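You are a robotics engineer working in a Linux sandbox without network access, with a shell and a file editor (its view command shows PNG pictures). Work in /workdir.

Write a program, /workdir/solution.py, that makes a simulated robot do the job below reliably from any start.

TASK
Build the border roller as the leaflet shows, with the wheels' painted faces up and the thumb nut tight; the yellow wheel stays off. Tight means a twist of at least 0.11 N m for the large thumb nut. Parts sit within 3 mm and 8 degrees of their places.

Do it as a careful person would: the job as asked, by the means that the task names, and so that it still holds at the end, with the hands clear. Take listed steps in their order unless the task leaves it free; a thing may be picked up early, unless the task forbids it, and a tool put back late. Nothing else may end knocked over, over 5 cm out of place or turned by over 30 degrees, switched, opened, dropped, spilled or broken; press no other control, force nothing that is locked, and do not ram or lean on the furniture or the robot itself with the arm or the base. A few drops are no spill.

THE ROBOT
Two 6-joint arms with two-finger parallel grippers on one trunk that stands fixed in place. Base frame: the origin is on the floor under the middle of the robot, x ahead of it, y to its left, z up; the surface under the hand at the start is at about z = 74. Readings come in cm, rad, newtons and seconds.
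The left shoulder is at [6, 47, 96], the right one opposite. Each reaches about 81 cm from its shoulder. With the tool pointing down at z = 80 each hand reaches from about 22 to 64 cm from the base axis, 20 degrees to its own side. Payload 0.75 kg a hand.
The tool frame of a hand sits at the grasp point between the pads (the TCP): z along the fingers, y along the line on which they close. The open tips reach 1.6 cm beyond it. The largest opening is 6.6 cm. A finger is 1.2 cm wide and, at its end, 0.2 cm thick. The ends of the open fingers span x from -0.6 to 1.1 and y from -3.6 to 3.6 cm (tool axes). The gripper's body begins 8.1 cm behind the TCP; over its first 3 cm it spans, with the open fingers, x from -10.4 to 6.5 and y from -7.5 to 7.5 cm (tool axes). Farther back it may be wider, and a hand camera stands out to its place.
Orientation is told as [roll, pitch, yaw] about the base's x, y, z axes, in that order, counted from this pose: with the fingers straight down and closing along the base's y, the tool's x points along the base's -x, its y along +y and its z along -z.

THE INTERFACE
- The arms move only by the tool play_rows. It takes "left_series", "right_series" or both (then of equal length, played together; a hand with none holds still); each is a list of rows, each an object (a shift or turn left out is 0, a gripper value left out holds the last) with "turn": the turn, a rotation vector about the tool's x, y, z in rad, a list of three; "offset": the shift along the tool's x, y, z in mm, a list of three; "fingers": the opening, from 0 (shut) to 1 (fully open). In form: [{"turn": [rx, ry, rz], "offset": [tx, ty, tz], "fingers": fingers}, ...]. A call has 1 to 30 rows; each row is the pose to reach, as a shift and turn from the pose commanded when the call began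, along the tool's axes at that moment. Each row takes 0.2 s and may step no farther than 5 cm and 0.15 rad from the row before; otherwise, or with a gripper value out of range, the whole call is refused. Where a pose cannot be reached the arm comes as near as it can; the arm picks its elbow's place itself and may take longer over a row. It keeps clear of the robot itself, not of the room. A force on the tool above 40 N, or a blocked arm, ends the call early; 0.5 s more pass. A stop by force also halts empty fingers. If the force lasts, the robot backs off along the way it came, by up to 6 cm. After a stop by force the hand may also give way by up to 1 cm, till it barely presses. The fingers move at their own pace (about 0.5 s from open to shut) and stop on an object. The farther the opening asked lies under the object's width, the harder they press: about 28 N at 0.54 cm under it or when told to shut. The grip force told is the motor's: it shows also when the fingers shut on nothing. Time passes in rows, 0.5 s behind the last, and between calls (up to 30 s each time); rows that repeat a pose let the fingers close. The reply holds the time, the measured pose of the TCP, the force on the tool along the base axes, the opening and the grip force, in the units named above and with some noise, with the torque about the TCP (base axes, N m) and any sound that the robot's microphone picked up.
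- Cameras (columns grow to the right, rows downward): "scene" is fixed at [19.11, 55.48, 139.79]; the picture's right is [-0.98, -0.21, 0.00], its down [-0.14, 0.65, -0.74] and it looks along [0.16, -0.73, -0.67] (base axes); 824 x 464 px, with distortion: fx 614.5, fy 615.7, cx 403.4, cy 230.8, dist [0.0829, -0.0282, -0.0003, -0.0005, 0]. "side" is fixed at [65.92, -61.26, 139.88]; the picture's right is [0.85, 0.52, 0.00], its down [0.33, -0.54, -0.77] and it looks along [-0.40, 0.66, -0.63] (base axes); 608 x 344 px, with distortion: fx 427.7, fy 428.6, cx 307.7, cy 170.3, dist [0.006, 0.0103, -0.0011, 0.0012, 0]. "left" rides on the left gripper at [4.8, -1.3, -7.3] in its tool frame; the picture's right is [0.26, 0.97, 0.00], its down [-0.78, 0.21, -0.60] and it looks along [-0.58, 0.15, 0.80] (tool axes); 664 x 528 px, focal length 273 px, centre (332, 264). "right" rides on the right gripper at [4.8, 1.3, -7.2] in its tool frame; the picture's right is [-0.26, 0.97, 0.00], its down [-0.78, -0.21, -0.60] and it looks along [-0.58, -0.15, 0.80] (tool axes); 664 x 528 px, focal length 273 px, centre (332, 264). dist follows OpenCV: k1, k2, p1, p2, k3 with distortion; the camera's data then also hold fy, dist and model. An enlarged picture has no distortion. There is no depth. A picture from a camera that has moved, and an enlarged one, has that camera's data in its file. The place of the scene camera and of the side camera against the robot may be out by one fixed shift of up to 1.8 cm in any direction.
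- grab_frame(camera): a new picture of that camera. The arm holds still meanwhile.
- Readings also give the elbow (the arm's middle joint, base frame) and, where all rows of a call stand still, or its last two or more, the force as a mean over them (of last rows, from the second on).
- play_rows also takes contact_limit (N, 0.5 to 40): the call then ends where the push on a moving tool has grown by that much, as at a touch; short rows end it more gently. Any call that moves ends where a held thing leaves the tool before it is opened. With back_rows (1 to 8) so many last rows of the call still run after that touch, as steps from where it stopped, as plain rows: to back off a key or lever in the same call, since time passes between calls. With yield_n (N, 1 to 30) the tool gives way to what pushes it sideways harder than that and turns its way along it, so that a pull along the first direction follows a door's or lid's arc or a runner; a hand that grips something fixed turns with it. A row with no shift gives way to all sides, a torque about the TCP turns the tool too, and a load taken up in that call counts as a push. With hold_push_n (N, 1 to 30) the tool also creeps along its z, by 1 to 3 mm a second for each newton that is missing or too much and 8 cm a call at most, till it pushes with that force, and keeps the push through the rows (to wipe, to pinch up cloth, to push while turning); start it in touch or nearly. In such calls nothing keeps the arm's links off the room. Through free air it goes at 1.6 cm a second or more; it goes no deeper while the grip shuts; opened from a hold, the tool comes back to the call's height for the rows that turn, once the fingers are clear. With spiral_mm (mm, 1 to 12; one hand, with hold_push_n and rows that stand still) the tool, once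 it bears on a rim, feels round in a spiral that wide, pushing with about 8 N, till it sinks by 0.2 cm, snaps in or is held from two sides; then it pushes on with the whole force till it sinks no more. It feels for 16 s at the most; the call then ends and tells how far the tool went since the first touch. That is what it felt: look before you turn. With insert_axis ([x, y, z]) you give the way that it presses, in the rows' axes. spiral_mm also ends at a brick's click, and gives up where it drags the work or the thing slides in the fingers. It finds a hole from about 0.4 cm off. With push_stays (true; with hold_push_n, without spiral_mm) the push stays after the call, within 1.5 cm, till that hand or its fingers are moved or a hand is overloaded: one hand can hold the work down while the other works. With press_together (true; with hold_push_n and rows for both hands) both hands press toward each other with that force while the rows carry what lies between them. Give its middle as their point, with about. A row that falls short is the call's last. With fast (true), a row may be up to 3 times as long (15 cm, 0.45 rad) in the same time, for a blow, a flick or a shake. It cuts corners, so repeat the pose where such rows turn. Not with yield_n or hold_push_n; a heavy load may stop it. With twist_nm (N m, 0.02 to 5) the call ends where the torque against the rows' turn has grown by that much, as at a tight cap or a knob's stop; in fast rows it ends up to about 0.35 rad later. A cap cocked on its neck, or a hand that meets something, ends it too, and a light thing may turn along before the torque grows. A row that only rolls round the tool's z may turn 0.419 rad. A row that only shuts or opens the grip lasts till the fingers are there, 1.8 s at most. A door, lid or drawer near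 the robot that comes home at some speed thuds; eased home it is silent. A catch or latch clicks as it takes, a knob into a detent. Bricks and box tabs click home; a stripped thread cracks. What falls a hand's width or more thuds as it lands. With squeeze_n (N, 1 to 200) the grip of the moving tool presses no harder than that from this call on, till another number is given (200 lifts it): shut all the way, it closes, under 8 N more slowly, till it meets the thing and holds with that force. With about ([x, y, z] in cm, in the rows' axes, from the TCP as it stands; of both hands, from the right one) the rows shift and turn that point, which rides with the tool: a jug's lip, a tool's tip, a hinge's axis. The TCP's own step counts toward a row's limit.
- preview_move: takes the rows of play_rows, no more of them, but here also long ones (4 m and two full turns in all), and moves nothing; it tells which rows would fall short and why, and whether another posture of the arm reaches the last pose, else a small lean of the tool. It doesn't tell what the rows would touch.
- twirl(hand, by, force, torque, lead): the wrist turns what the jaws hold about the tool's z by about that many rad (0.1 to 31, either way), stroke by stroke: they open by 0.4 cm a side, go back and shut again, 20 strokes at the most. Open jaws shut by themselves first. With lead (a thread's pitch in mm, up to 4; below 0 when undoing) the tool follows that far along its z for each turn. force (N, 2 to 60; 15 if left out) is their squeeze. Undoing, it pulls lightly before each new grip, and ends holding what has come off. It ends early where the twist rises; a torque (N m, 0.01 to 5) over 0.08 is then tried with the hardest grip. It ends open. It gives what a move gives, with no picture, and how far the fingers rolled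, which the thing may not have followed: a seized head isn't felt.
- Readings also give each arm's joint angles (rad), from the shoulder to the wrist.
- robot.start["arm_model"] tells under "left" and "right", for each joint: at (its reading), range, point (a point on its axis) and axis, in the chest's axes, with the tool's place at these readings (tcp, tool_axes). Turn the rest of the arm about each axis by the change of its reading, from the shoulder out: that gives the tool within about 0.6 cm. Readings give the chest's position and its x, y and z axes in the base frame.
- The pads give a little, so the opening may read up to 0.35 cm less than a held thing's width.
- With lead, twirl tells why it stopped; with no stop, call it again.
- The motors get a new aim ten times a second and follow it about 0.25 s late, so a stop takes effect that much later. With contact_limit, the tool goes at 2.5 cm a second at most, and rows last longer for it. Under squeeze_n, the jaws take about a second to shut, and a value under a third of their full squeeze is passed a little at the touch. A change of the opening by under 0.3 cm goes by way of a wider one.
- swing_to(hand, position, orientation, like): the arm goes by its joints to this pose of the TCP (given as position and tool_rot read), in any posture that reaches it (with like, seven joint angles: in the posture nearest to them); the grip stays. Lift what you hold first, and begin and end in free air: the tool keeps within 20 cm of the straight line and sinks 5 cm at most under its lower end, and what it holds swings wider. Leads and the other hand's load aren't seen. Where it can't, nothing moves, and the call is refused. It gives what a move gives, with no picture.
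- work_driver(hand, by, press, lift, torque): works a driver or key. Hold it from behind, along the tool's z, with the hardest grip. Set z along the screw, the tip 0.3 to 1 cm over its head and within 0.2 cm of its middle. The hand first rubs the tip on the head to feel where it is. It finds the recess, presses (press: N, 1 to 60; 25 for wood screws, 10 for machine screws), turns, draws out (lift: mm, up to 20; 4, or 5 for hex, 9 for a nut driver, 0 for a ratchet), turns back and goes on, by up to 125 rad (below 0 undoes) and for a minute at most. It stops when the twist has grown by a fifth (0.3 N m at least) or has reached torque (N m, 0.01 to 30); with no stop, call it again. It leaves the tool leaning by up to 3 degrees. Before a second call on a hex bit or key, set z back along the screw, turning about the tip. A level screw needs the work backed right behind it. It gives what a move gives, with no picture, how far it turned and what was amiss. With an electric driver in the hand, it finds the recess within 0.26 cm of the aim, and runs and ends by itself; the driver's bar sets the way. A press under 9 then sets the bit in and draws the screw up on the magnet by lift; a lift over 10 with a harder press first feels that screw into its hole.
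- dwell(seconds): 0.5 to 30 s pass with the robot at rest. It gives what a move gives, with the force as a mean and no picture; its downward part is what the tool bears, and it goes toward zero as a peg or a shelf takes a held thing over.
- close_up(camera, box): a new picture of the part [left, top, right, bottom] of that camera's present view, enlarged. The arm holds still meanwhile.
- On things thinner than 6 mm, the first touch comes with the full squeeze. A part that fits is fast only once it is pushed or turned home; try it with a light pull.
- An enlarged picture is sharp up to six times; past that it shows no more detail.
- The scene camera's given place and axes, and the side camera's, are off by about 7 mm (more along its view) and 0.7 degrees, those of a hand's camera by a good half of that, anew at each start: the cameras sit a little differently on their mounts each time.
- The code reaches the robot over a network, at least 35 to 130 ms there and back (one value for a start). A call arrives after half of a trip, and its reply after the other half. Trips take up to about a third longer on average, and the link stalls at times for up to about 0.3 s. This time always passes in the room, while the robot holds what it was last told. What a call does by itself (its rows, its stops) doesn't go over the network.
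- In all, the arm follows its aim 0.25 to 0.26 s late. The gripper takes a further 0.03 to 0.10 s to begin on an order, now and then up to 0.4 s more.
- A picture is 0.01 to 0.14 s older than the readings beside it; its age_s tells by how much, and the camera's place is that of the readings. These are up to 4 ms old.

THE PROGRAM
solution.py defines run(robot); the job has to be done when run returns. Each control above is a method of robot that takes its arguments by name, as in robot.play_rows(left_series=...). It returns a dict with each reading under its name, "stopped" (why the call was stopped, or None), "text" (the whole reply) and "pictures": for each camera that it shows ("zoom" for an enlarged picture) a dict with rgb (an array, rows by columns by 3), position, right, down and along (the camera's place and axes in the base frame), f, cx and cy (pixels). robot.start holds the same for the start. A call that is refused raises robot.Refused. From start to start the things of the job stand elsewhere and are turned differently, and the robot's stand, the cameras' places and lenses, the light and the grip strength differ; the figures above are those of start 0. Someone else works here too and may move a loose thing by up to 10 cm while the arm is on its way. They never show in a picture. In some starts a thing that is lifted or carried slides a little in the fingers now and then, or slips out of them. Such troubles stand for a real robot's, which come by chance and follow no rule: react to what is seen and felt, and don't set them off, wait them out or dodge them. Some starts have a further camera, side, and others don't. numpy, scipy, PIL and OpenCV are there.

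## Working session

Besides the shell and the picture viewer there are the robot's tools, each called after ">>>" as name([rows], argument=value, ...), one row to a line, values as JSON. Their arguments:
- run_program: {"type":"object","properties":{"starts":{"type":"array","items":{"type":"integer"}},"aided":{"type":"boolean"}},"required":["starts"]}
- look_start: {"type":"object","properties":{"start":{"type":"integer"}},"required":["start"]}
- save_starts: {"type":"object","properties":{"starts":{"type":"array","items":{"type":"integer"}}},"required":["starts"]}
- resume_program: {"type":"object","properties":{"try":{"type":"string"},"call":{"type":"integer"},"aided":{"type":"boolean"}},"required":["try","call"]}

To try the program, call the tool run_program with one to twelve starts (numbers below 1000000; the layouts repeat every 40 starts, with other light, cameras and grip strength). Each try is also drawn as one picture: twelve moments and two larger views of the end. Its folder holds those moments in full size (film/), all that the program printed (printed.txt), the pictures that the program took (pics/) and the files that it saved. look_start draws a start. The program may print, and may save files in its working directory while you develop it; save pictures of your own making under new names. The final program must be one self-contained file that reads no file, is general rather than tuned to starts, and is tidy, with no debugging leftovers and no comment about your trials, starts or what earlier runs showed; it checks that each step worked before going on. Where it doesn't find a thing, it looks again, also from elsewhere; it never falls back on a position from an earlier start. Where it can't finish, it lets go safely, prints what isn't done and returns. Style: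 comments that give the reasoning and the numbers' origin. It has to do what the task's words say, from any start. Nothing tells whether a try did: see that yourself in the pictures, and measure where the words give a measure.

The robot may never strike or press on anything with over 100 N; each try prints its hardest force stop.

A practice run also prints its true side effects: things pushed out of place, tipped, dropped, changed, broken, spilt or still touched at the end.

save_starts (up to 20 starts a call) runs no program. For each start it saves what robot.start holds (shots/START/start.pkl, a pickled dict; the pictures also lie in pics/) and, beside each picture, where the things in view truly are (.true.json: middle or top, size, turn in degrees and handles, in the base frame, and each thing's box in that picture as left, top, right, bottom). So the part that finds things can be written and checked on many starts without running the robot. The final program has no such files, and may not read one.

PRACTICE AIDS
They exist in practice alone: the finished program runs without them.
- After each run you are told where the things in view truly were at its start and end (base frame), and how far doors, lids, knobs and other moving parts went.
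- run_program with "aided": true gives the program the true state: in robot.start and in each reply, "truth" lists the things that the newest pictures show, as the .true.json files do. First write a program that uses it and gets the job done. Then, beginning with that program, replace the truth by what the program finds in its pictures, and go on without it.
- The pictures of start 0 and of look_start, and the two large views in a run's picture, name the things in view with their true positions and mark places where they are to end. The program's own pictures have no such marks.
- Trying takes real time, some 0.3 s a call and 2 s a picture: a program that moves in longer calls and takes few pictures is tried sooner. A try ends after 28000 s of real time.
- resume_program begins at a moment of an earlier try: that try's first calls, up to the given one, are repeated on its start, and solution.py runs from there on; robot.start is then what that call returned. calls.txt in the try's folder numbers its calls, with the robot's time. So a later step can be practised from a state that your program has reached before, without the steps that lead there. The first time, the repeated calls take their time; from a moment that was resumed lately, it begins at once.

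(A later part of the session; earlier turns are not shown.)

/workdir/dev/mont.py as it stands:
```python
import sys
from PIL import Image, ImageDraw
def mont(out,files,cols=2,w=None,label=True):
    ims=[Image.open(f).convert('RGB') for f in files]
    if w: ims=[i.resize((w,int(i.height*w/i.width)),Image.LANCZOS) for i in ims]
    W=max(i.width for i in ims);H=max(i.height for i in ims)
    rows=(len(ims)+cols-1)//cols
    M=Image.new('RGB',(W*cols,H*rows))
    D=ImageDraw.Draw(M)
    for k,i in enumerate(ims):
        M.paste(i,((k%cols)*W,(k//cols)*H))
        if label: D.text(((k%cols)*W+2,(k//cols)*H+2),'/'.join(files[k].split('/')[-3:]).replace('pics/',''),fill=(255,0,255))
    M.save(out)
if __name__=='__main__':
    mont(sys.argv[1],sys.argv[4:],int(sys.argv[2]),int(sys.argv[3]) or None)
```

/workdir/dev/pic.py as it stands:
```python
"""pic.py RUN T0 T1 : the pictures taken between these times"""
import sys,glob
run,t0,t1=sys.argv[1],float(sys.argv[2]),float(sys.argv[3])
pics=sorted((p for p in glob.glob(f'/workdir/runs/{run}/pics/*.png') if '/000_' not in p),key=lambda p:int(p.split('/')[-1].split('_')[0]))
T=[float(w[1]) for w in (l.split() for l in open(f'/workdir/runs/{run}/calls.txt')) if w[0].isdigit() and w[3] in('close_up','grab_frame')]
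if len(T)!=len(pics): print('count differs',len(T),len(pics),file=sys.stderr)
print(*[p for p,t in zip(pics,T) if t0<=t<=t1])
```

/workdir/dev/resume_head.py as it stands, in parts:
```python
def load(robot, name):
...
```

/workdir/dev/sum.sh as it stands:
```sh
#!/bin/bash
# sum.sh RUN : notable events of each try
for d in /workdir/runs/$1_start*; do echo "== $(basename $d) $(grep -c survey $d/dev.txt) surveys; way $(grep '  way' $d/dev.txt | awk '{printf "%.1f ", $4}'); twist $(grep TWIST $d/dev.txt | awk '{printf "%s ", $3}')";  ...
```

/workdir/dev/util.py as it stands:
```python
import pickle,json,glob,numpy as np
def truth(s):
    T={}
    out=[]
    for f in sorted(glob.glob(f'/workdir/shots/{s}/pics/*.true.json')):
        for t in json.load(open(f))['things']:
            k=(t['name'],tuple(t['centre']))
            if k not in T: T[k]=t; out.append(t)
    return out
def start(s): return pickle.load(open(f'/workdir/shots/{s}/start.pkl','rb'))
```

>>> run_program(starts=[76,78,73,77,115,54,44,71])

```text
start 76: the program ran to its end; ended at 653 s after 451 calls; force stops 0; side effects: none; picture: runs/030_start76/film.png
truly, at the start (base frame, cm): roller handle middle [31.1, -1.1, 79.1], turned -126.0 degrees; black spacer middle [19.7, -9.9, 74.4], turned -159.0 degrees; blue wave wheel middle [46.3, 2.3, 74.8], turned -11.0 degrees; black spacer middle [18.8, 15.1, 74.4], turned -141.0 degrees; green tree wheel middle [43.6, -16.5, 74.8], turned 20.0 degrees; black spacer middle [36.6, -18.2, 74.4], turned -44.0 degrees; red hill wheel middle [48.6, 15.8, 74.8], turned 159.0 degrees; large thumb nut middle [20.5, -21.5, 74.7], turned -48.0 degrees; red globe segment middle [30.6, -30.3, 79.9], turned -90.0 degrees; green globe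 segment middle [38.8, -30.3, 79.9], turned -90.0 degrees; yellow road wheel middle [45.7, -7.0, 74.8], turned -129.0 degrees; blue globe segment middle [22.4, -30.3, 79.9], turned -90.0 degrees; drying board middle [34.7, -30.0, 74.9], turned -90.0 degrees; purple globe segment middle [47.0, -30.3, 79.9], turned -90.0 degrees; globe pillar middle [38.2, -40.5, 84.0], turned -180.0 degrees; model hut middle [38.8, 47.8, 75.3], turned 180.0 degrees
truly, at the end (base frame, cm): roller handle middle [27.3, -5.7, 79.1], turned -80.0 degrees; black spacer middle [25.9, 2.2, 78.6], turned -172.0 degrees; blue wave wheel middle [25.9, 2.2, 77.4], turned -100.0 degrees; black spacer middle [25.9, 2.2, 81.0], turned -66.0 degrees; green tree wheel middle [25.9, 2.2, 79.8], turned 7.0 degrees; red hill wheel middle [25.9, 2.2, 82.2], turned -96.0 degrees; large thumb nut middle [25.9, 2.2, 83.8], turned 167.0 degrees; red globe segment middle [30.6, -30.3, 79.9], turned -90.0 degrees; blue globe segment middle [22.4, -30.3, 79.9], turned -90.0 degrees; green globe segment middle [38.8, -30.3, 79.9], turned -90.0 degrees; globe pillar middle [38.2, -40.5, 84.0], turned -180.0 degrees; drying board middle [34.7, -30.0, 74.9], turned -90.0 degrees; south cap middle [24.7, -43.0, 79.3], turned -90.0 degrees; purple globe segment middle [47.0, -30.3, 79.9], turned -90.0 degrees; weighted globe foot middle [34.7, -55.0, 75.7], turned -90.0 degrees; lighthouse tower middle [40.8, 53.4, 76.2], turned -175.0 degrees
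The roller is built and its nut is tight.

start 78: the program ran to its end; ended at 1471 s after 785 calls; force stops 0; side effects: none; picture: runs/030_start78/film.png
truly, at the start (base frame, cm): roller handle middle [41.2, 10.0, 79.1], turned -90.0 degrees; black spacer middle [33.7, -13.3, 74.4], turned 64.0 degrees; blue wave wheel middle [37.3, -5.2, 74.8], turned 124.0 degrees; black spacer middle [29.2, -18.5, 74.4], turned 64.0 degrees; green tree wheel middle [41.2, -20.0, 74.8], turned 125.0 degrees; black spacer middle [47.0, 7.3, 74.4], turned -162.0 degrees; red hill wheel middle [32.6, 15.6, 74.8], turned 162.0 degrees; large thumb nut middle [29.3, 3.9, 74.7], turned 65.0 degrees; red globe segment middle [35.6, -30.3, 79.9], turned -90.0 degrees; blue globe segment middle [27.4, -30.3, 79.9], turned -90.0 degrees; yellow road wheel middle [50.7, -7.0, 74.8], turned -129.0 degrees; green globe segment middle [43.8, -30.3, 79.9], turned -90.0 degrees; drying board middle [39.7, -30.0, 74.9], turned -90.0 degrees; purple globe segment middle [52.0, -30.3, 79.9], turned -90.0 degrees; globe pillar middle [43.2, -40.5, 84.0], turned 180.0 degrees; south cap middle [29.7, -43.0, 79.3], turned -90.0 degrees
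truly, at the end (base frame, cm): roller handle middle [25.6, -5.0, 79.1], turned -75.0 degrees; black spacer middle [23.6, 2.7, 76.2], turned 20.0 degrees; blue wave wheel middle [23.5, 2.7, 77.4], turned -100.0 degrees; black spacer middle [23.5, 2.7, 78.6], turned -6.0 degrees; green tree wheel middle [23.5, 2.7, 79.8], turned 43.0 degrees; black spacer middle [23.5, 2.7, 81.0], turned -142.0 degrees; red hill wheel middle [23.5, 2.7, 82.2], turned 143.0 degrees; large thumb nut middle [22.2, 2.7, 84.2], turned -137.0 degrees; blue globe segment middle [27.4, -30.3, 79.9], turned -90.0 degrees; red globe segment middle [35.6, -30.3, 79.9], turned -90.0 degrees; green globe segment middle [43.8, -30.3, 79.9], turned -90.0 degrees; south cap middle [29.7, -43.0, 79.3], turned -90.0 degrees; drying board middle [39.7, -30.0, 74.9], turned -90.0 degrees; globe pillar middle [43.2, -40.5, 84.0], turned 180.0 degrees; purple globe segment middle [52.0, -30.3, 79.9], turned -90.0 degrees; model hut middle [43.8, 47.8, 75.3], turned 180.0 degrees
Looking again: the left arm did not arrive (stopped in row 7 (left hand): the held thing left the tool; the commanded pose is now the measured one).
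Looking again: the left arm did not arrive (stopped in row 8 (left hand): the held thing left the tool; the commanded pose is now the measured one).
Looking again: the part does not sit well in the fingers.
Looking again: the part does not sit well in the fingers.
Looking again: the part does not sit well in the fingers.
Looking again: the part does not sit well in the fingers.
Looking again: the nut part is not on the axle.
Giving up: the nut part is not to be seen.
Not done: putting on the nut part, tightening the nut.

start 73: the program ran to its end; ended at 651 s after 439 calls; force stops 0; side effects: none; picture: runs/030_start73/film.png
truly, at the start (base frame, cm): roller handle middle [42.7, 0.7, 79.1], turned -91.0 degrees; black spacer middle [51.3, -17.1, 74.4], turned 41.0 degrees; blue wave wheel middle [56.6, 19.9, 74.8], turned -91.0 degrees; black spacer middle [62.6, -8.4, 74.4], turned 41.0 degrees; green tree wheel middle [43.0, -20.5, 74.8], turned 169.0 degrees; black spacer middle [37.4, -8.8, 74.4], turned -107.0 degrees; red hill wheel middle [46.4, 18.2, 74.8], turned -17.0 degrees; large thumb nut middle [34.7, -2.6, 74.7], turned -99.0 degrees; blue globe segment middle [32.4, -30.3, 79.9], turned -90.0 degrees; red globe segment middle [40.6, -30.3, 79.9], turned -90.0 degrees; green globe segment middle [48.8, -30.3, 79.9], turned -90.0 degrees; drying board middle [44.7, -30.0, 74.9], turned -90.0 degrees; yellow road wheel middle [55.7, -7.0, 74.8], turned -129.0 degrees; purple globe segment middle [57.0, -30.3, 79.9], turned -90.0 degrees; south cap middle [34.7, -43.0, 79.3], turned -90.0 degrees; globe pillar middle [48.2, -40.5, 84.0], turned 180.0 degrees
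truly, at the end (base frame, cm): roller handle middle [29.6, -7.0, 79.1], turned -91.0 degrees; black spacer middle [29.8, 0.9, 76.2], turned 26.0 degrees; blue wave wheel middle [29.8, 0.9, 77.4], turned -76.0 degrees; black spacer middle [29.8, 0.9, 81.0], turned 11.0 degrees; green tree wheel middle [29.8, 0.9, 79.8], turned 50.0 degrees; black spacer middle [29.8, 0.9, 78.6], turned -168.0 degrees; red hill wheel middle [29.8, 0.9, 82.2], turned -1.0 degrees; large thumb nut middle [29.7, 0.9, 83.8], turned 99.0 degrees; blue globe segment middle [32.4, -30.3, 79.9], turned -90.0 degrees; red globe segment middle [40.6, -30.3, 79.9], turned -90.0 degrees; south cap middle [34.7, -43.0, 79.3], turned -90.0 degrees; green globe segment middle [48.8, -30.3, 79.9], turned -90.0 degrees; drying board middle [44.7, -30.0, 74.9], turned -90.0 degrees; globe pillar middle [48.2, -40.5, 84.0], turned 180.0 degrees; purple globe segment middle [57.0, -30.3, 79.9], turned -90.0 degrees; model hut middle [48.8, 47.8, 75.3], turned 180.0 degrees
The roller is built and its nut is tight.

start 77: the program ran to its end; ended at 608 s after 424 calls; force stops 0; side effects: none; picture: runs/030_start77/film.png
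truly, at the start (base frame, cm): roller handle middle [46.3, 10.0, 79.1], turned -145.0 degrees; black spacer middle [59.9, 15.7, 74.4], turned 45.0 degrees; blue wave wheel middle [50.0, 22.9, 74.8], turned 73.0 degrees; black spacer middle [40.6, 27.5, 74.4], turned 100.0 degrees; green tree wheel middle [40.2, -5.3, 74.8], turned 74.0 degrees; black spacer middle [54.4, 28.9, 74.4], turned 170.0 degrees; red hill wheel middle [61.9, 31.5, 74.8], turned -35.0 degrees; large thumb nut middle [40.6, 21.0, 74.7], turned -109.0 degrees; blue globe segment middle [37.4, -20.3, 79.9], turned -90.0 degrees; red globe segment middle [45.6, -20.3, 79.9], turned -90.0 degrees; green globe segment middle [53.8, -20.3, 79.9], turned -90.0 degrees; drying board middle [49.7, -20.0, 74.9], turned -90.0 degrees; south cap middle [39.7, -33.0, 79.3], turned -90.0 degrees; purple globe segment middle [62.0, -20.3, 79.9], turned -90.0 degrees; globe pillar middle [53.2, -30.5, 84.0], turned -180.0 degrees; yellow road wheel middle [60.7, 3.0, 74.8], turned -129.0 degrees
truly, at the end (base frame, cm): roller handle middle [33.5, 7.4, 79.1], turned 97.0 degrees; blue wave wheel middle [34.6, -0.6, 77.4], turned 135.0 degrees; black spacer middle [34.5, -0.5, 76.2], turned 144.0 degrees; green tree wheel middle [34.6, -0.5, 79.8], turned -55.0 degrees; black spacer middle [34.6, -0.5, 78.6], turned -120.0 degrees; red hill wheel middle [34.6, -0.6, 82.2], turned 8.0 degrees; large thumb nut middle [34.6, -0.5, 83.8], turned -50.0 degrees; blue globe segment middle [37.4, -20.3, 79.9], turned -90.0 degrees; south cap middle [39.7, -33.0, 79.3], turned -90.0 degrees; red globe segment middle [45.6, -20.3, 79.9], turned -90.0 degrees; globe pillar middle [53.2, -30.5, 84.0], turned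 -180.0 degrees; green globe segment middle [53.8, -20.3, 79.9], turned -90.0 degrees; drying board middle [49.7, -20.0, 74.9], turned -90.0 degrees; weighted globe foot middle [49.7, -45.0, 75.7], turned -90.0 degrees
The roller is built and its nut is tight.

start 115: the program ran to its end; ended at 1422 s after 858 calls; force stops 0; side effects: none; picture: runs/030_start115/film.png
truly, at the start (base frame, cm): roller handle middle [58.8, 3.8, 79.1], turned 80.0 degrees; black spacer middle [37.0, -23.9, 74.4], turned -72.0 degrees; blue wave wheel middle [33.0, 3.6, 74.8], turned -156.0 degrees; black spacer middle [36.4, -13.9, 74.4], turned 64.0 degrees; green tree wheel middle [52.6, -28.1, 74.8], turned 166.0 degrees; black spacer middle [42.5, -26.2, 74.4], turned 64.0 degrees; red hill wheel middle [50.0, 1.4, 74.8], turned 146.0 degrees; large thumb nut middle [37.9, -30.8, 74.7], turned -105.0 degrees; blue globe segment middle [32.4, -40.3, 79.9], turned -90.0 degrees; red globe segment middle [40.6, -40.3, 79.9], turned -90.0 degrees; green globe segment middle [48.8, -40.3, 79.9], turned -90.0 degrees; yellow road wheel middle [55.7, -17.0, 74.8], turned -129.0 degrees; drying board middle [44.7, -40.0, 74.9], turned -90.0 degrees; purple globe segment middle [57.0, -40.3, 79.9], turned -90.0 degrees; model hut middle [48.8, 37.8, 75.3], turned 180.0 degrees; globe pillar middle [48.2, -50.5, 84.0], turned 180.0 degrees
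truly, at the end (base frame, cm): roller handle middle [45.8, -7.6, 79.1], turned 107.0 degrees; black spacer middle [48.1, -15.2, 76.2], turned -73.0 degrees; blue wave wheel middle [48.1, -15.2, 77.4], turned 110.0 degrees; black spacer middle [48.1, -15.2, 81.0], turned -147.0 degrees; green tree wheel middle [48.1, -15.2, 79.8], turned 133.0 degrees; black spacer middle [48.1, -15.2, 78.6], turned 45.0 degrees; red hill wheel middle [48.1, -15.2, 82.2], turned 40.0 degrees; large thumb nut middle [48.1, -15.2, 83.8], turned 110.0 degrees; blue globe segment middle [32.4, -40.3, 79.9], turned -90.0 degrees; red globe segment middle [40.6, -40.3, 79.9], turned -90.0 degrees; green globe segment middle [48.8, -40.3, 79.9], turned -90.0 degrees; drying board middle [44.7, -40.0, 74.9], turned -90.0 degrees; south cap middle [34.7, -53.0, 79.3], turned -90.0 degrees; model hut middle [48.8, 37.8, 75.3], turned 180.0 degrees; long sand layer middle [44.0, 47.4, 74.5], turned -90.0 degrees; globe pillar middle [48.2, -50.5, 84.0], turned 180.0 degrees
Looking again: the nut is not on the axle.
Looking again: the nut is not on the axle.
Looking again: the nut is not on the axle.
Looking again: the nut is not on the axle.
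Looking again: the nut is not on the axle.
Looking again: the nut is not on the axle.
Looking again: the nut is not on the axle.
The roller is built and its nut is tight.

start 54: the program ran to its end; ended at 605 s after 428 calls; force stops 0; side effects: none; picture: runs/030_start54/film.png
truly, at the start (base frame, cm): roller handle middle [46.4, -3.5, 79.1], turned -168.0 degrees; black spacer middle [36.0, 9.0, 74.4], turned 43.0 degrees; blue wave wheel middle [59.1, 12.7, 74.8], turned 153.0 degrees; black spacer middle [48.8, 5.4, 74.4], turned 37.0 degrees; green tree wheel middle [34.4, -16.0, 74.8], turned 23.0 degrees; black spacer middle [45.0, -18.2, 74.4], turned -53.0 degrees; red hill wheel middle [32.0, 16.9, 74.8], turned 124.0 degrees; large thumb nut middle [43.9, 7.0, 74.7], turned 112.0 degrees; blue globe segment middle [32.4, -35.3, 79.9], turned -90.0 degrees; red globe segment middle [40.6, -35.3, 79.9], turned -90.0 degrees; model hut middle [48.8, 42.8, 75.3], turned 180.0 degrees; green globe segment middle [48.8, -35.3, 79.9], turned -90.0 degrees; lighthouse tower middle [50.8, 48.4, 76.2], turned -175.0 degrees; drying board middle [44.7, -35.0, 74.9], turned -90.0 degrees; yellow road wheel middle [55.7, -12.0, 74.8], turned -129.0 degrees; long sand layer middle [44.0, 52.4, 74.5], turned -90.0 degrees
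truly, at the end (base frame, cm): roller handle middle [29.3, -8.1, 79.1], turned -93.0 degrees; black spacer middle [29.6, -0.1, 78.6], turned -27.0 degrees; blue wave wheel middle [29.6, -0.1, 77.4], turned -177.0 degrees; black spacer middle [29.6, -0.1, 81.0], turned 84.0 degrees; green tree wheel middle [29.6, -0.1, 79.8], turned 9.0 degrees; black spacer middle [29.6, -0.1, 76.2], turned -59.0 degrees; red hill wheel middle [29.6, -0.1, 82.2], turned 166.0 degrees; large thumb nut middle [29.7, -0.1, 83.8], turned -147.0 degrees; blue globe segment middle [32.4, -35.3, 79.9], turned -90.0 degrees; red globe segment middle [40.6, -35.3, 79.9], turned -90.0 degrees; green globe segment middle [48.8, -35.3, 79.9], turned -90.0 degrees; south cap middle [34.7, -48.0, 79.3], turned -90.0 degrees; drying board middle [44.7, -35.0, 74.9], turned -90.0 degrees; globe pillar middle [48.2, -45.5, 84.0], turned 180.0 degrees; model hut middle [48.8, 42.8, 75.3], turned 180.0 degrees; purple globe segment middle [57.0, -35.3, 79.9], turned -90.0 degrees
The roller is built and its nut is tight.

start 44: the program ran to its end; ended at 615 s after 417 calls; force stops 0; side effects: none; picture: runs/030_start44/film.png
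truly, at the start (base frame, cm): roller handle middle [40.5, -11.7, 79.1], turned -167.0 degrees; black spacer middle [33.1, 15.0, 74.4], turned -75.0 degrees; blue wave wheel middle [46.2, 11.4, 74.8], turned -49.0 degrees; black spacer middle [35.7, 4.6, 74.4], turned 93.0 degrees; green tree wheel middle [35.7, -27.4, 74.8], turned 41.0 degrees; black spacer middle [49.3, -21.2, 74.4], turned -173.0 degrees; red hill wheel middle [39.4, -0.7, 74.8], turned 0.0 degrees; large thumb nut middle [34.6, -19.2, 74.7], turned 150.0 degrees; blue globe segment middle [32.4, -40.3, 79.9], turned -90.0 degrees; red globe segment middle [40.6, -40.3, 79.9], turned -90.0 degrees; green globe segment middle [48.8, -40.3, 79.9], turned -90.0 degrees; drying board middle [44.7, -40.0, 74.9], turned -90.0 degrees; purple globe segment middle [57.0, -40.3, 79.9], turned -90.0 degrees; yellow road wheel middle [55.7, -17.0, 74.8], turned -129.0 degrees; globe pillar middle [48.2, -50.5, 84.0], turned 180.0 degrees; south cap middle [34.7, -53.0, 79.3], turned -90.0 degrees
truly, at the end (base frame, cm): roller handle middle [29.4, -8.0, 79.1], turned -95.0 degrees; black spacer middle [30.0, -0.1, 78.6], turned -18.0 degrees; blue wave wheel middle [30.0, -0.1, 77.4], turned -6.0 degrees; black spacer middle [30.0, -0.1, 81.0], turned -162.0 degrees; green tree wheel middle [30.0, -0.1, 79.8], turned 39.0 degrees; black spacer middle [30.0, -0.1, 76.2], turned 154.0 degrees; red hill wheel middle [30.0, -0.1, 82.2], turned -121.0 degrees; large thumb nut middle [30.0, -0.1, 83.8], turned 116.0 degrees; blue globe segment middle [32.4, -40.3, 79.9], turned -90.0 degrees; red globe segment middle [40.6, -40.3, 79.9], turned -90.0 degrees; green globe segment middle [48.8, -40.3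, 79.9], turned -90.0 degrees; drying board middle [44.7, -40.0, 74.9], turned -90.0 degrees; south cap middle [34.7, -53.0, 79.3], turned -90.0 degrees; globe pillar middle [48.2, -50.5, 84.0], turned 180.0 degrees; purple globe segment middle [57.0, -40.3, 79.9], turned -90.0 degrees; yellow road wheel middle [55.7, -17.0, 74.8], turned -129.0 degrees
The roller is built and its nut is tight.

start 71: the program ran to its end; ended at 772 s after 488 calls; force stops 0; side effects: none; picture: runs/030_start71/film.png
truly, at the start (base frame, cm): roller handle middle [33.3, -10.1, 79.1], turned -101.0 degrees; black spacer middle [24.9, 6.3, 74.4], turned -46.0 degrees; blue wave wheel middle [25.0, 16.9, 74.8], turned -131.0 degrees; black spacer middle [20.9, -1.6, 74.4], turned 3.0 degrees; green tree wheel middle [47.4, 13.6, 74.8], turned 15.0 degrees; black spacer middle [48.0, -17.8, 74.4], turned 86.0 degrees; red hill wheel middle [36.2, 24.7, 74.8], turned 6.0 degrees; large thumb nut middle [49.9, 4.1, 74.7], turned 125.0 degrees; yellow road wheel middle [45.7, -7.0, 74.8], turned -129.0 degrees; red globe segment middle [30.6, -30.3, 79.9], turned -90.0 degrees; green globe segment middle [38.8, -30.3, 79.9], turned -90.0 degrees; blue globe segment middle [22.4, -30.3, 79.9], turned -90.0 degrees; purple globe segment middle [47.0, -30.3, 79.9], turned -90.0 degrees; drying board middle [34.7, -30.0, 74.9], turned -90.0 degrees; leaflet middle [66.2, 0.9, 87.3], turned -89.0 degrees; globe pillar middle [38.2, -40.5, 84.0], turned -180.0 degrees
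truly, at the end (base frame, cm): roller handle middle [32.6, -7.8, 79.1], turned -102.0 degrees; black spacer middle [34.2, 0.0, 81.0], turned -63.0 degrees; blue wave wheel middle [34.2, 0.1, 77.4], turned -86.0 degrees; black spacer middle [34.2, 0.0, 78.6], turned -161.0 degrees; green tree wheel middle [34.2, 0.1, 79.8], turned 91.0 degrees; black spacer middle [34.2, 0.0, 76.2], turned -2.0 degrees; red hill wheel middle [34.2, 0.1, 82.2], turned 67.0 degrees; large thumb nut middle [34.2, 0.0, 83.8], turned -174.0 degrees; red globe segment middle [30.6, -30.3, 79.9], turned -90.0 degrees; blue globe segment middle [22.4, -30.3, 79.9], turned -90.0 degrees; green globe segment middle [38.8, -30.3, 79.9], turned -90.0 degrees; globe pillar middle [38.2, -40.5, 84.0], turned -180.0 degrees; drying board middle [34.7, -30.0, 74.9], turned -90.0 degrees; south cap middle [24.7, -43.0, 79.3], turned -90.0 degrees; purple globe segment middle [47.0, -30.3, 79.9], turned -90.0 degrees; weighted globe foot middle [34.7, -55.0, 75.7], turned -90.0 degrees
Looking again: the left arm did not arrive (out of reach).
The roller is built and its nut is tight.
```

```bash
cd /workdir; dev/sum.sh 030 260; echo; grep -A200 "PICK nut" runs/030_start78/dev.txt | grep -v errors | cut -c1-190 | head -120
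```

```text
== 030_start115 9 surveys; way -0.2 0.5 -0.0 -0.0 0.5 0.5 0.5 -0.0 ; twist 0.31 
[56] SHIFT to [ 48. -14.] 30.0 cost 89
[338] SHIFT to [36. -4.] -15.0 cost 19
[584] SETBACK the nut is not on the axle
[694] SETBACK the nut is not on the axle
[797] SETBACK the nut is not on the axle
[904] SETBACK the nut is not on the axle
[1034] SETBACK the nut is not on the axle
[1154] SETBACK the nut is not on the axle
[1258] SETBACK the nut is not on the axle
== 030_start44 2 surveys; way -4.6 ; twist 0.33 
[59] SHIFT to [30.  0.] 75.0 cost 36
== 030_start54 2 surveys; way -3.1 ; twist 0.25 
[56] SHIFT to [30.  0.] 75.0 cost 51
== 030_start71 3 surveys; way -0.0 ; twist 0.29 
[58] SHIFT to [34.  0.] 0.0 cost 63
[331] SHIFT to [34. 16.] 75.0 cost 33
[359] FAR OFF [-0.   -0.04  0.    0.04 -0.01 -0.04]
[361] STOPPED None [33.88 16.44 87.1 ] 1.82 [0.5, -0.3, -0.1] ["left hand out of reach, approached as far as the arm can: row 2 (row 2: the arm can't take that pose from this posture; short by 2.3 cm and 0.017 rad)"]
[361] SETBACK the left arm did not arrive (out of reach)
== 030_start73 2 surveys; way 1.5 ; twist 0.27 
[58] SHIFT to [30.  2.] 0.0 cost 46
[312] SHIFT to [ 44. -10.] 15.0 cost 32
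[335] FAR OFF [ 0.   -0.   -0.01  0.06 -0.01 -0.05]
== 030_start76 2 surveys; way 1.5 ; twist 0.28 
[55] SHIFT to [26.  2.] 45.0 cost 109
[398] SHIFT to [ 36. -10.] -135.0 cost 74
== 030_start77 2 surveys; way 6.4 ; twist 0.3 
[58] SHIFT to [34.  0.] -120.0 cost 49
== 030_start78 12 surveys; way ; twist 
[59] SHIFT to [24.  2.] 15.0 cost 29
[363] STOPPED stopped in row 7 (left hand): the held thing left the tool; the commanded pose is now the measured one [33.57 15.13 89.27] 0.01 [2.0, -1.8, 3.1] []
[363] SETBACK the left arm did not arrive (stopped in row 7 (left hand): the held thing left the tool; the commanded pose is now the measured one)
[497] STOPPED stopped in row 8 (left hand): the held thing left the tool; the commanded pose is now the measured one [29.87  3.13 89.42] 0.0 [-6.1, 9.2, -0.4] []
[497] SETBACK the left arm did not arrive (stopped in row 8 (left hand): the held thing left the tool; the commanded pose is now the measured one)
[590] SETBACK the part does not sit well in the fingers
[701] SETBACK the part does not sit well in the fingers
[818] SETBACK the part does not sit well in the fingers
[934] SETBACK the part does not sit well in the fingers
[1071] SETBACK the nut part is not on the axle
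[1465] TROUBLE the nut part is not to be seen

[481] PICK nut [30.01  3.43] left -165.0 15.0
[486]   find nut [-0.29 -0.75] 0.84 nut
[490]   find nut [-0.35  0.2 ] 0.72 nut
[493]   closing [-1.07 -1.01  0.64]
[495]   grip 2.37
[497] STOPPED stopped in row 8 (left hand): the held thing left the tool; the commanded pose is now the measured one [29.87  3.13 89.42] 0.0 [-6.1, 9.2, -0.4] []
[497] SETBACK the left arm did not arrive (stopped in row 8 (left hand): the held thing left the tool; the commanded pose is now the measured one)
[556] survey [('yellow', [51.2, -7.8]), ('nut', [33.3, -1.0]), ('handle', [24.6, 2.2])] -78.0 0.81315297 0.38 [55.2, -25.8, 26.0, 20.8]
[556] THREAD cost 7 -0.0
[556] PICK nut [33.29 -1.01] right -30.0 -10.0
[581]   find nut [0.05 0.76] 0.73 nut
[583]   find nut [ 0.13 -0.04] 0.49 nut
[586]   closing [ 0.09 -0.25 -0.97]
[588]   grip 2.26
[590]   in hand [-0.62  2.94  2.37] [-0.79  0.28 -0.13] 0.48 at [0.39 0.09 0.69] w 2.26
[590] SETBACK the part does not sit well in the fingers
[596]   set down [-1.03 -2.01  0.83]
[662] survey [('yellow', [51.2, -7.8]), ('nut', [33.4, -1.0]), ('handle', [24.6, 2.2])] -78.0 0.91341 0.37 [55.2, -25.8, 26.0, 20.8]
[662] THREAD cost 7 -0.0
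[662] PICK nut [33.4  -1.01] right -30.0 -10.0
[690]   find nut [0.37 1.02] 0.76 nut
[692]   find nut [-0.22 -0.12] 0.5 nut
[697]   closing [ 1.31  0.71 -0.9 ]
[699]   grip 2.26
[701]   in hand [ 0.79  1.99 -0.92] [13.01  3.03  4.03] 0.47 at [0.52 0.1  0.47] w 2.26
[701] SETBACK the part does not sit well in the fingers
[706]   set down [-0.    0.98  0.4 ]
[779] survey [('yellow', [51.2, -7.7]), ('nut', [33.5, -0.8]), ('handle', [24.2, 2.0])] -75.0 0.8779659 0.38 [55.2, -25.8, 26.0, 20.8]
[779] THREAD cost 6 -0.0
[779] PICK nut [33.47 -0.76] right -15.0 -10.0
[809]   find nut [0.08 0.72] 0.74 nut
[811]   find nut [0.27 0.13] 0.51 nut
[814]   closing [-0.09  0.11  0.61]
[816]   grip 2.41
[818]   in hand [ 0.67  1.15 -0.21] [13.25  6.78  4.49] 0.46 at [0.42 0.08 0.6 ] w 2.41
[818] SETBACK the part does not sit well in the fingers
[825]   set down [-0.53 -0.73  0.71]
[888] survey [('yellow', [51.2, -7.8]), ('nut', [33.4, -0.7]), ('handle', [24.0, 2.0])] -75.0 0.7913107 0.39 [55.2, -25.8, 26.0, 20.8]
[888] THREAD cost 5 -0.0
[888] PICK nut [33.42 -0.73] right -15.0 -10.0
[923]   find nut [0.18 0.48] 0.72 nut
[925]   find nut [-0.01  0.08] 0.49 nut
[930]   closing [-1.25 -0.52 -1.33]
[932]   grip 2.36
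[934]   in hand [ 0.8  -0.21 -0.21] [14.58  7.19  5.12] 0.48 at [0.34 0.08 0.4 ] w 2.36
[934] SETBACK the part does not sit well in the fingers
[940]   set down [0.33 0.8  1.09]
[1002] survey [('yellow', [51.2, -7.7]), ('nut', [33.4, -0.7]), ('handle', [24.6, 2.2])] -78.0 0.8811826 0.39 [55.2, -25.8, 26.0, 20.8]
[1002] THREAD cost 7 15.0
[1002] PICK nut [33.41 -0.72] right 150.0 15.0
[1036]   find nut [ 0.51 -0.4 ] 0.44 nut
[1039]   find nut [-0.43 -0.02] 0.55 nut
[1044]   closing [ 0.57  0.23 -1.02]
[1046]   grip 2.24
[1048]   in hand [-2.96 -3.71  2.32] [-1.76  2.74  0.53] 0.59 at [-0.08 -0.01  1.07] w 2.24
[1055]   work [-3.35  1.83] 0.82
[1055]   tip [-0.07  0.65] 0.88
[1057]   in hand [-3.39 -1.09  6.87] [-8.27 -3.87  3.19] 0.56 at [-0.42 -0.12  1.75] w 2.24
[1061]   aimed [-0.76 -1.69 -1.99]
[1062]     depth 0.0 [-0.8  -0.63 -0.62] [-1.0, -1.4, 4.1]
[1063]     depth 0.3 [-0.77  0.34  1.49] [-0.2, 3.1, 5.0]
[1064]     depth 0.6 [-0.57  0.37  1.4 ] [0.7, 3.3, 3.9]
[1064]   in hand [ 0.18  0.02 -0.36] [ 0.38 -0.28 -0.17] 0.56 at [-0.4  -0.12  1.72] w 2.24
[1064]     sunk 4.4
[1071]   on? nut [-4.34  1.37  4.47] 0.18 nut
[1071] SETBACK the nut part is not on the axle
[1139] survey [('yellow', [51.2, -7.7]), ('handle', [24.2, 2.0])] -75.0 0.9055307 0.38 [55.2, -25.8, 26.0, 20.8]
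[1177]   on? nut [-2.77  1.63  5.39] 0.22 nut
[1231] survey [('yellow', [51.2, -7.8]), ('handle', [24.8, 2.2])] -78.0 0.8158058 0.38 [55.2, -25.8, 26.0, 20.8]
[1269]   on? nut [-5.53 -0.39 -5.14] 0.26 nut
[1326] survey [('yellow', [51.2, -7.8]), ('handle', [24.6, 2.2])] -78.0 0.90772694 0.38 [55.2, -25.8, 26.0, 20.8]
[1365]   on? nut [-6.12 -0.25  5.99] 0.21 nut
[1427] survey [('yellow', [51.2, -7.8]), ('handle', [24.2, 2.0])] -75.0 0.8760435 0.38 [55.2, -25.8, 26.0, 20.8]
[1465]   on? nut [-2.2   1.38  5.8 ] 0.2 nut
[1465] TROUBLE the nut part is not to be seen
```

```bash
cd /workdir; python3 dev/mont.py dev/m.png 4 420 $(python3 dev/pic.py 030_start78 489 491) $(python3 dev/pic.py 030_start78 580 591) $(python3 dev/pic.py 030_start78 1038 1072);  grep -B8 "SETBACK" runs/030_start115/dev.txt | cut -c1-200 | grep -v errors | head -60
```

```text
[558]   grip 2.39
[558]    roll t=563.0 q7 -2.594->2.594 of 2.600 M [-0.15, 0.35, 0.01] F [12.3, 9.1, 4.3] w 2.21 17.3  []
[565]    roll t=568.7 q7 2.596->-2.595 of -2.600 M [0.06, -0.19, 0.02] F [-7.4, -5.0, -1.5] w 4.15 0.0  []
[565]   nut [-0.69 -0.22  0.06] 0.84
[565]    moved [0.08 0.75 0.93]
[572]   grip 2.4
[572]    roll t=575.6 q7 -2.596->-0.302 of 2.600 M [-0.25, 0.18, -0.18] F [1.5, 0.9, 0.7] w 2.27 17.1 stopped in row 10 (right hand): the torque grew by the amount asked; t []
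[584]   nut [5.02 0.13 7.3 ] 0.45
[584] SETBACK the nut is not on the axle
--
[661] SCREW right [3518.22    0.68]
[661] HOLD left 28.0
[680]   way ..............................#######################............................ 0.5000000000000001
[686]   closing [-0.6   0.29 -0.53]
[687]   grip 2.72
[694]   nut [ 3.35 -5.81  8.6 ] 0.45
[694] SETBACK the nut is not on the axle
--
[760] SCREW right [3521.55    0.67]
[760] HOLD left 28.0
[783]   way .............................#######################............................. -1.0371373961294077e-16
[789]   closing [ 0.95  0.35 -0.7 ]
[790]   grip 2.68
[797]   nut [ 4.46 -4.87  8.39] 0.45
[797] SETBACK the nut is not on the axle
--
[865] SCREW right [3527.55    0.68]
[865] HOLD left 28.0
[889]   way .............................#######################............................. -1.0371373961294077e-16
[896]   closing [ 1.39 -0.55 -0.38]
[898]   grip 2.67
[904]   nut [ 3.62 -5.53  8.88] 0.43
[904] SETBACK the nut is not on the axle
--
[1012]   grip 2.64
[1018]   nut [ 4.45 -4.27 -0.13] 0.69
[1022]    roll t=1023.5 q7 -2.636->-2.603 of -2.600 M [0.14, -0.23, 0.02] F [-10.5, -9.8, -1.7] w 4.09 0.1  []
[1022]   nut [ 0.16 -0.07 -0.46] 0.85
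[1026]    moved [-0.64 -0.06 -0.14]
[1028]   grip 2.24
[1028]    roll t=1029.5 q7 -2.602->-2.523 of 2.600 M [-0.22, 0.18, -0.17] F [6.0, 3.2, 1.4] w 2.27 18.0 stopped in row 2 (right hand): the torque grew by the amount asked; th []
[1034]   nut [ 1.97 -1.5   8.22] 0.47
[1034] SETBACK the nut is not on the axle
--
[1132]   grip 2.66
[1139]   nut [ 0.47 -4.19 -0.43] 0.75
[1143]    roll t=1144.0 q7 -2.631->-2.610 of -2.600 M [-0.17, 0.1, 0.07] F [-2.0, -1.7, 0.1] w 4.11 0.0  []
[1143]   nut [ 0.71 -0.16 -0.13] 0.84
[1145]    moved [ 0.13 -0.18 -1.62]
[1148]   grip 2.25
[1148]    roll t=1149.2 q7 -2.611->-2.467 of 2.600 M [0.14, -0.28, -0.07] F [-7.2, -7.0, -2.2] w 2.24 18.7 stopped in row 3 (right hand): the torque grew by the amount asked; th []
[1154]   nut [ 1.72 -1.34  8.55] 0.49
[1154] SETBACK the nut is not on the axle
--
[1222] SCREW right [3540.87    0.48]
[1222] HOLD left 28.0
[1244]   way ..............................#######################............................ 0.5000000000000001
[1250]   closing [ 0.87 -0.74  0.25]
[1251]   grip 2.66
[1258]   nut [ 3.08 -4.45  7.88] 0.44
```

View /workdir/dev/m.png

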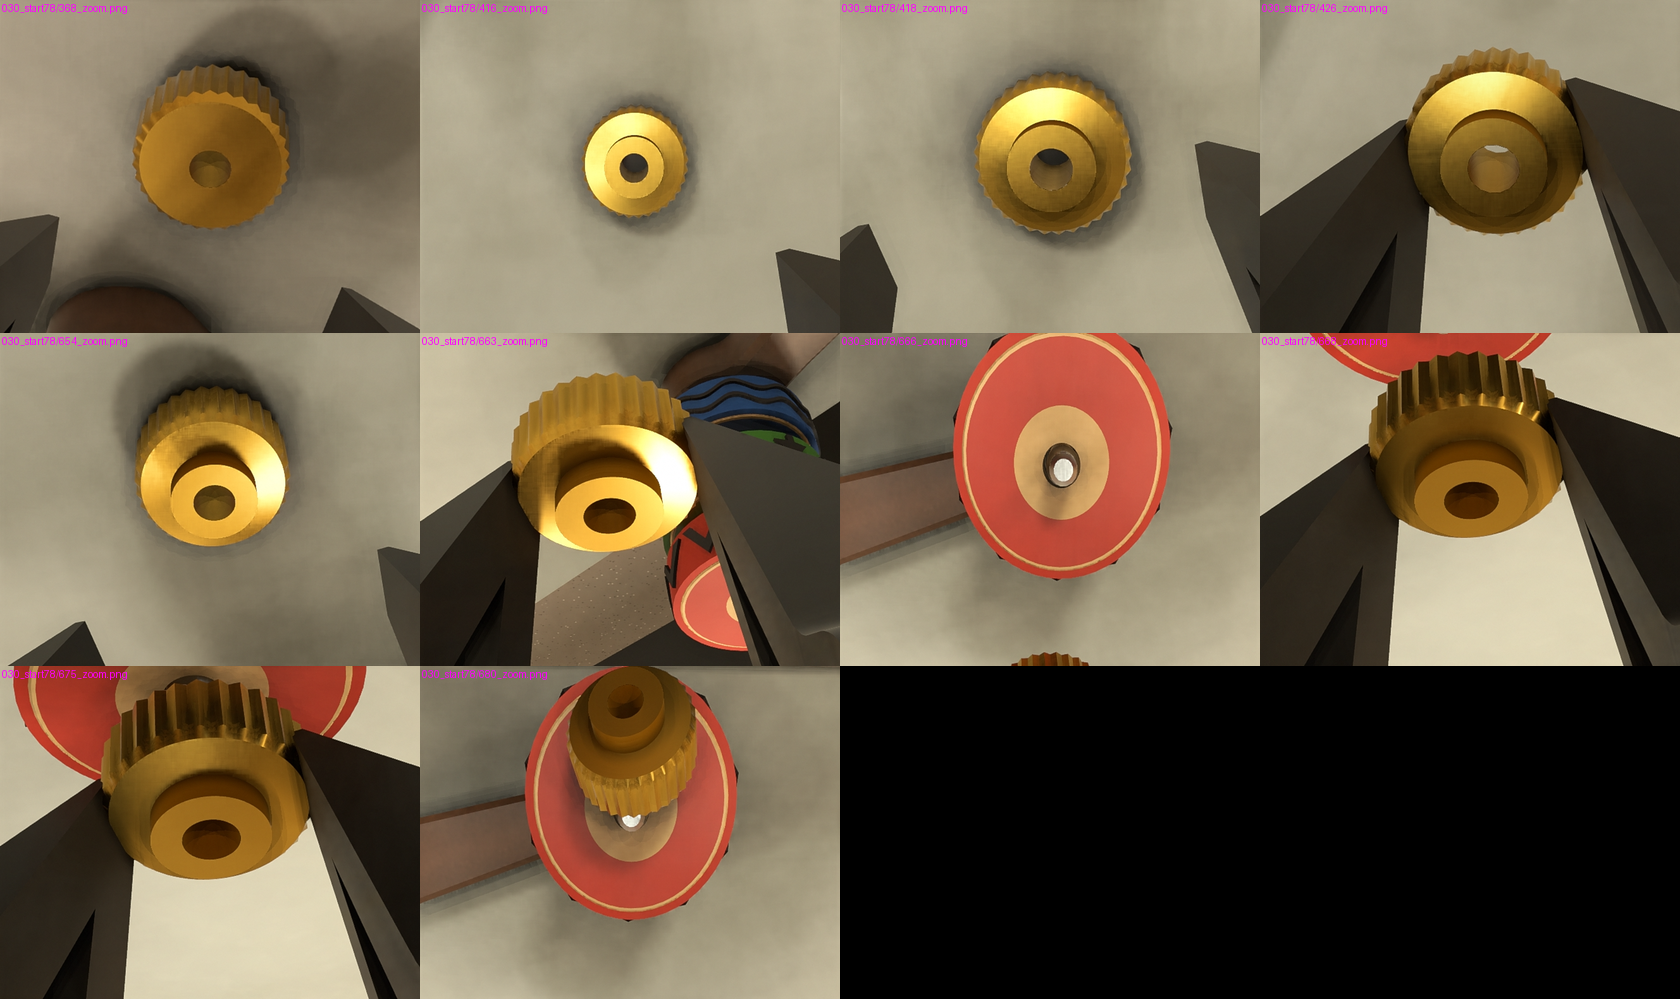

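```bash
cd /workdir; python3 dev/mont.py dev/m.png 4 420 $(python3 dev/pic.py 030_start115 583 585) $(python3 dev/pic.py 030_start115 693 695) $(python3 dev/pic.py 030_start115 1017 1019) $(python3 dev/pic.py 030_start115 1033 1035); grep -h "  nut \[" runs/02[457]*/dev.txt runs/030*/dev.txt | awk '{print $NF}' | sort -n | head -30 | tr '\n' ' '; cd dev; python3 - <<'E'
from off import *
st=start(0);print(np.array(st['arm_model']['left']['range']),np.array(st['arm_model']['left']['point']),np.array(st['arm_model']['left']['axis']),st['arm_model']['left']['at'])
for run,t0,t1 in(('030_start71',345,362),('030_start73',325,340)):
    LOG=pickle.load(open(f'/workdir/runs/{run}/log.pkl','rb'))[0]
    for side,q0,q,cmd,n,clock,force,w in LOG:
        if t0<clock<t1: print(side,clock,q,cmd-q,n,force)
E
grep -A3 "SHIFT" ../runs/030_start71/dev.txt | tail -4
```

```text
0.43 0.44 0.45 0.45 0.45 0.47 0.49 0.62 0.68 0.68 0.69 0.69 0.69 0.69 0.7 0.7 0.7 0.7 0.71 0.71 0.71 0.71 0.71 0.72 0.72 0.72 0.73 0.73 0.73 0.74 [[-3.05  3.05]
 [-1.82  1.22]
 [ 0.    0.  ]
 [ 0.03  3.11]
 [-3.05  3.05]
 [-1.83  2.2 ]
 [-3.05  3.05]] [[ 6.   47.   -4.81]
 [ 6.   47.    0.  ]
 [ 6.   47.    0.  ]
 [13.68 33.2  26.19]
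 [23.37 15.78 27.78]
 [28.22  7.07 28.58]
 [28.15  7.21 18.1 ]] [[ 0.    0.   -1.  ]
 [ 0.87  0.49  0.  ]
 [ 0.    0.    0.  ]
 [ 0.87  0.49  0.  ]
 [-0.48  0.87 -0.08]
 [ 0.87  0.49  0.  ]
 [ 0.01 -0.01  1.  ]] [1.06308, 0.34662, 0.0, 1.14476, -0.00035, 1.66522, 1.06133]
left 346.4 [ 0.85  0.54  1.95  1.14  0.73 -2.13] [-0.    0.   -0.02 -0.01  0.    0.01] 5 [-6.6, 9.0, 5.3]
left 347.9 [ 0.85  0.59  1.94  1.18  0.72 -2.17] [-0.   -0.   -0.01  0.    0.   -0.  ] 2 [-7.3, 6.6, 4.5]
left 348.9 [ 0.85  0.62  1.95  1.21  0.7  -2.22] [-0.    0.   -0.   -0.01  0.    0.  ] 2 [4.0, -1.9, 4.6]
left 350.0 [ 0.85  0.64  1.94  1.22  0.7  -2.24] [-0.   -0.   -0.02 -0.    0.    0.  ] 2 [-6.4, 6.7, 5.4]
left 351.4 [ 0.85  0.64  1.94  1.22  0.7  -2.24] [-0.01 -0.   -0.01  0.    0.    0.  ] 3 [-6.6, 7.6, 5.5]
left 353.5 [ 0.85  0.31  1.92  0.92  0.86 -1.81] [-0.   -0.04 -0.02 -0.    0.01  0.01] 7 [-1.1, -0.9, -8.3]
left 358.8 [ 0.85  0.04  2.31 -0.53  0.1   0.62] [-0.   -0.04  0.    0.04 -0.01 -0.04] 23 [8.5, -9.5, -4.1]
left 360.7 [ 0.84  0.1   2.32 -1.07  0.04  1.16] [ 0.01  0.3   0.01 -1.88  0.28  1.88] 6 [0.5, -0.3, -0.1]
right 325.8 [ 0.64  1.1   0.88 -0.18  0.55  0.21] [ 0.   -0.01 -0.01  0.   -0.01  0.  ] 2 [-9.5, -8.3, 4.7]
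right 327.3 [ 0.64  1.1   0.88 -0.18  0.55  0.21] [ 0.   -0.01 -0.   -0.    0.    0.  ] 3 [-2.6, -2.5, 3.9]
right 329.3 [ 0.64  0.93  0.81 -0.15  0.81  0.17] [ 0.   -0.06 -0.   -0.   -0.    0.  ] 7 [-0.5, -1.0, -6.9]
right 331.9 [ 0.8   0.36  1.77 -0.05  0.38  0.01] [ 0.01 -0.05  0.01 -0.01 -0.01  0.01] 10 [10.7, 11.0, -3.3]
right 334.0 [ 0.8   0.6   1.84 -0.03  0.08 -0.01] [ 0.01 -0.01  0.    0.03 -0.01 -0.03] 7 [2.3, 2.4, 5.5]
right 335.0 [ 0.8   0.63  1.84  0.02  0.06 -0.06] [ 0.   -0.   -0.01  0.06 -0.01 -0.05] 2 [-7.5, -7.1, 5.6]
right 336.3 [ 0.8   0.66  1.82  0.08  0.04 -0.11] [-0.   -0.   -0.01  0.1  -0.02 -0.1 ] 2 [-5.4, -5.0, 6.2]
right 337.5 [ 0.8   0.66  1.82  0.08  0.03 -0.12] [-0.   -0.01 -0.01  0.1  -0.01 -0.1 ] 3 [-3.2, -3.2, 4.9]
right 339.8 [ 0.8   0.36  1.79 -0.07  0.36  0.04] [-0.   -0.04 -0.02 -0.    0.   -0.  ] 8 [-0.5, -0.3, -7.5]
[331] SHIFT to [34. 16.] 75.0 cost 33
[331] PICK spacer [24.65  6.36] left -120.0 40.0
[343]   find spacer [-0.12 -1.29] 0.8 spacer
[346]   find spacer [-0.23 -1.  ] 0.78 spacer
```

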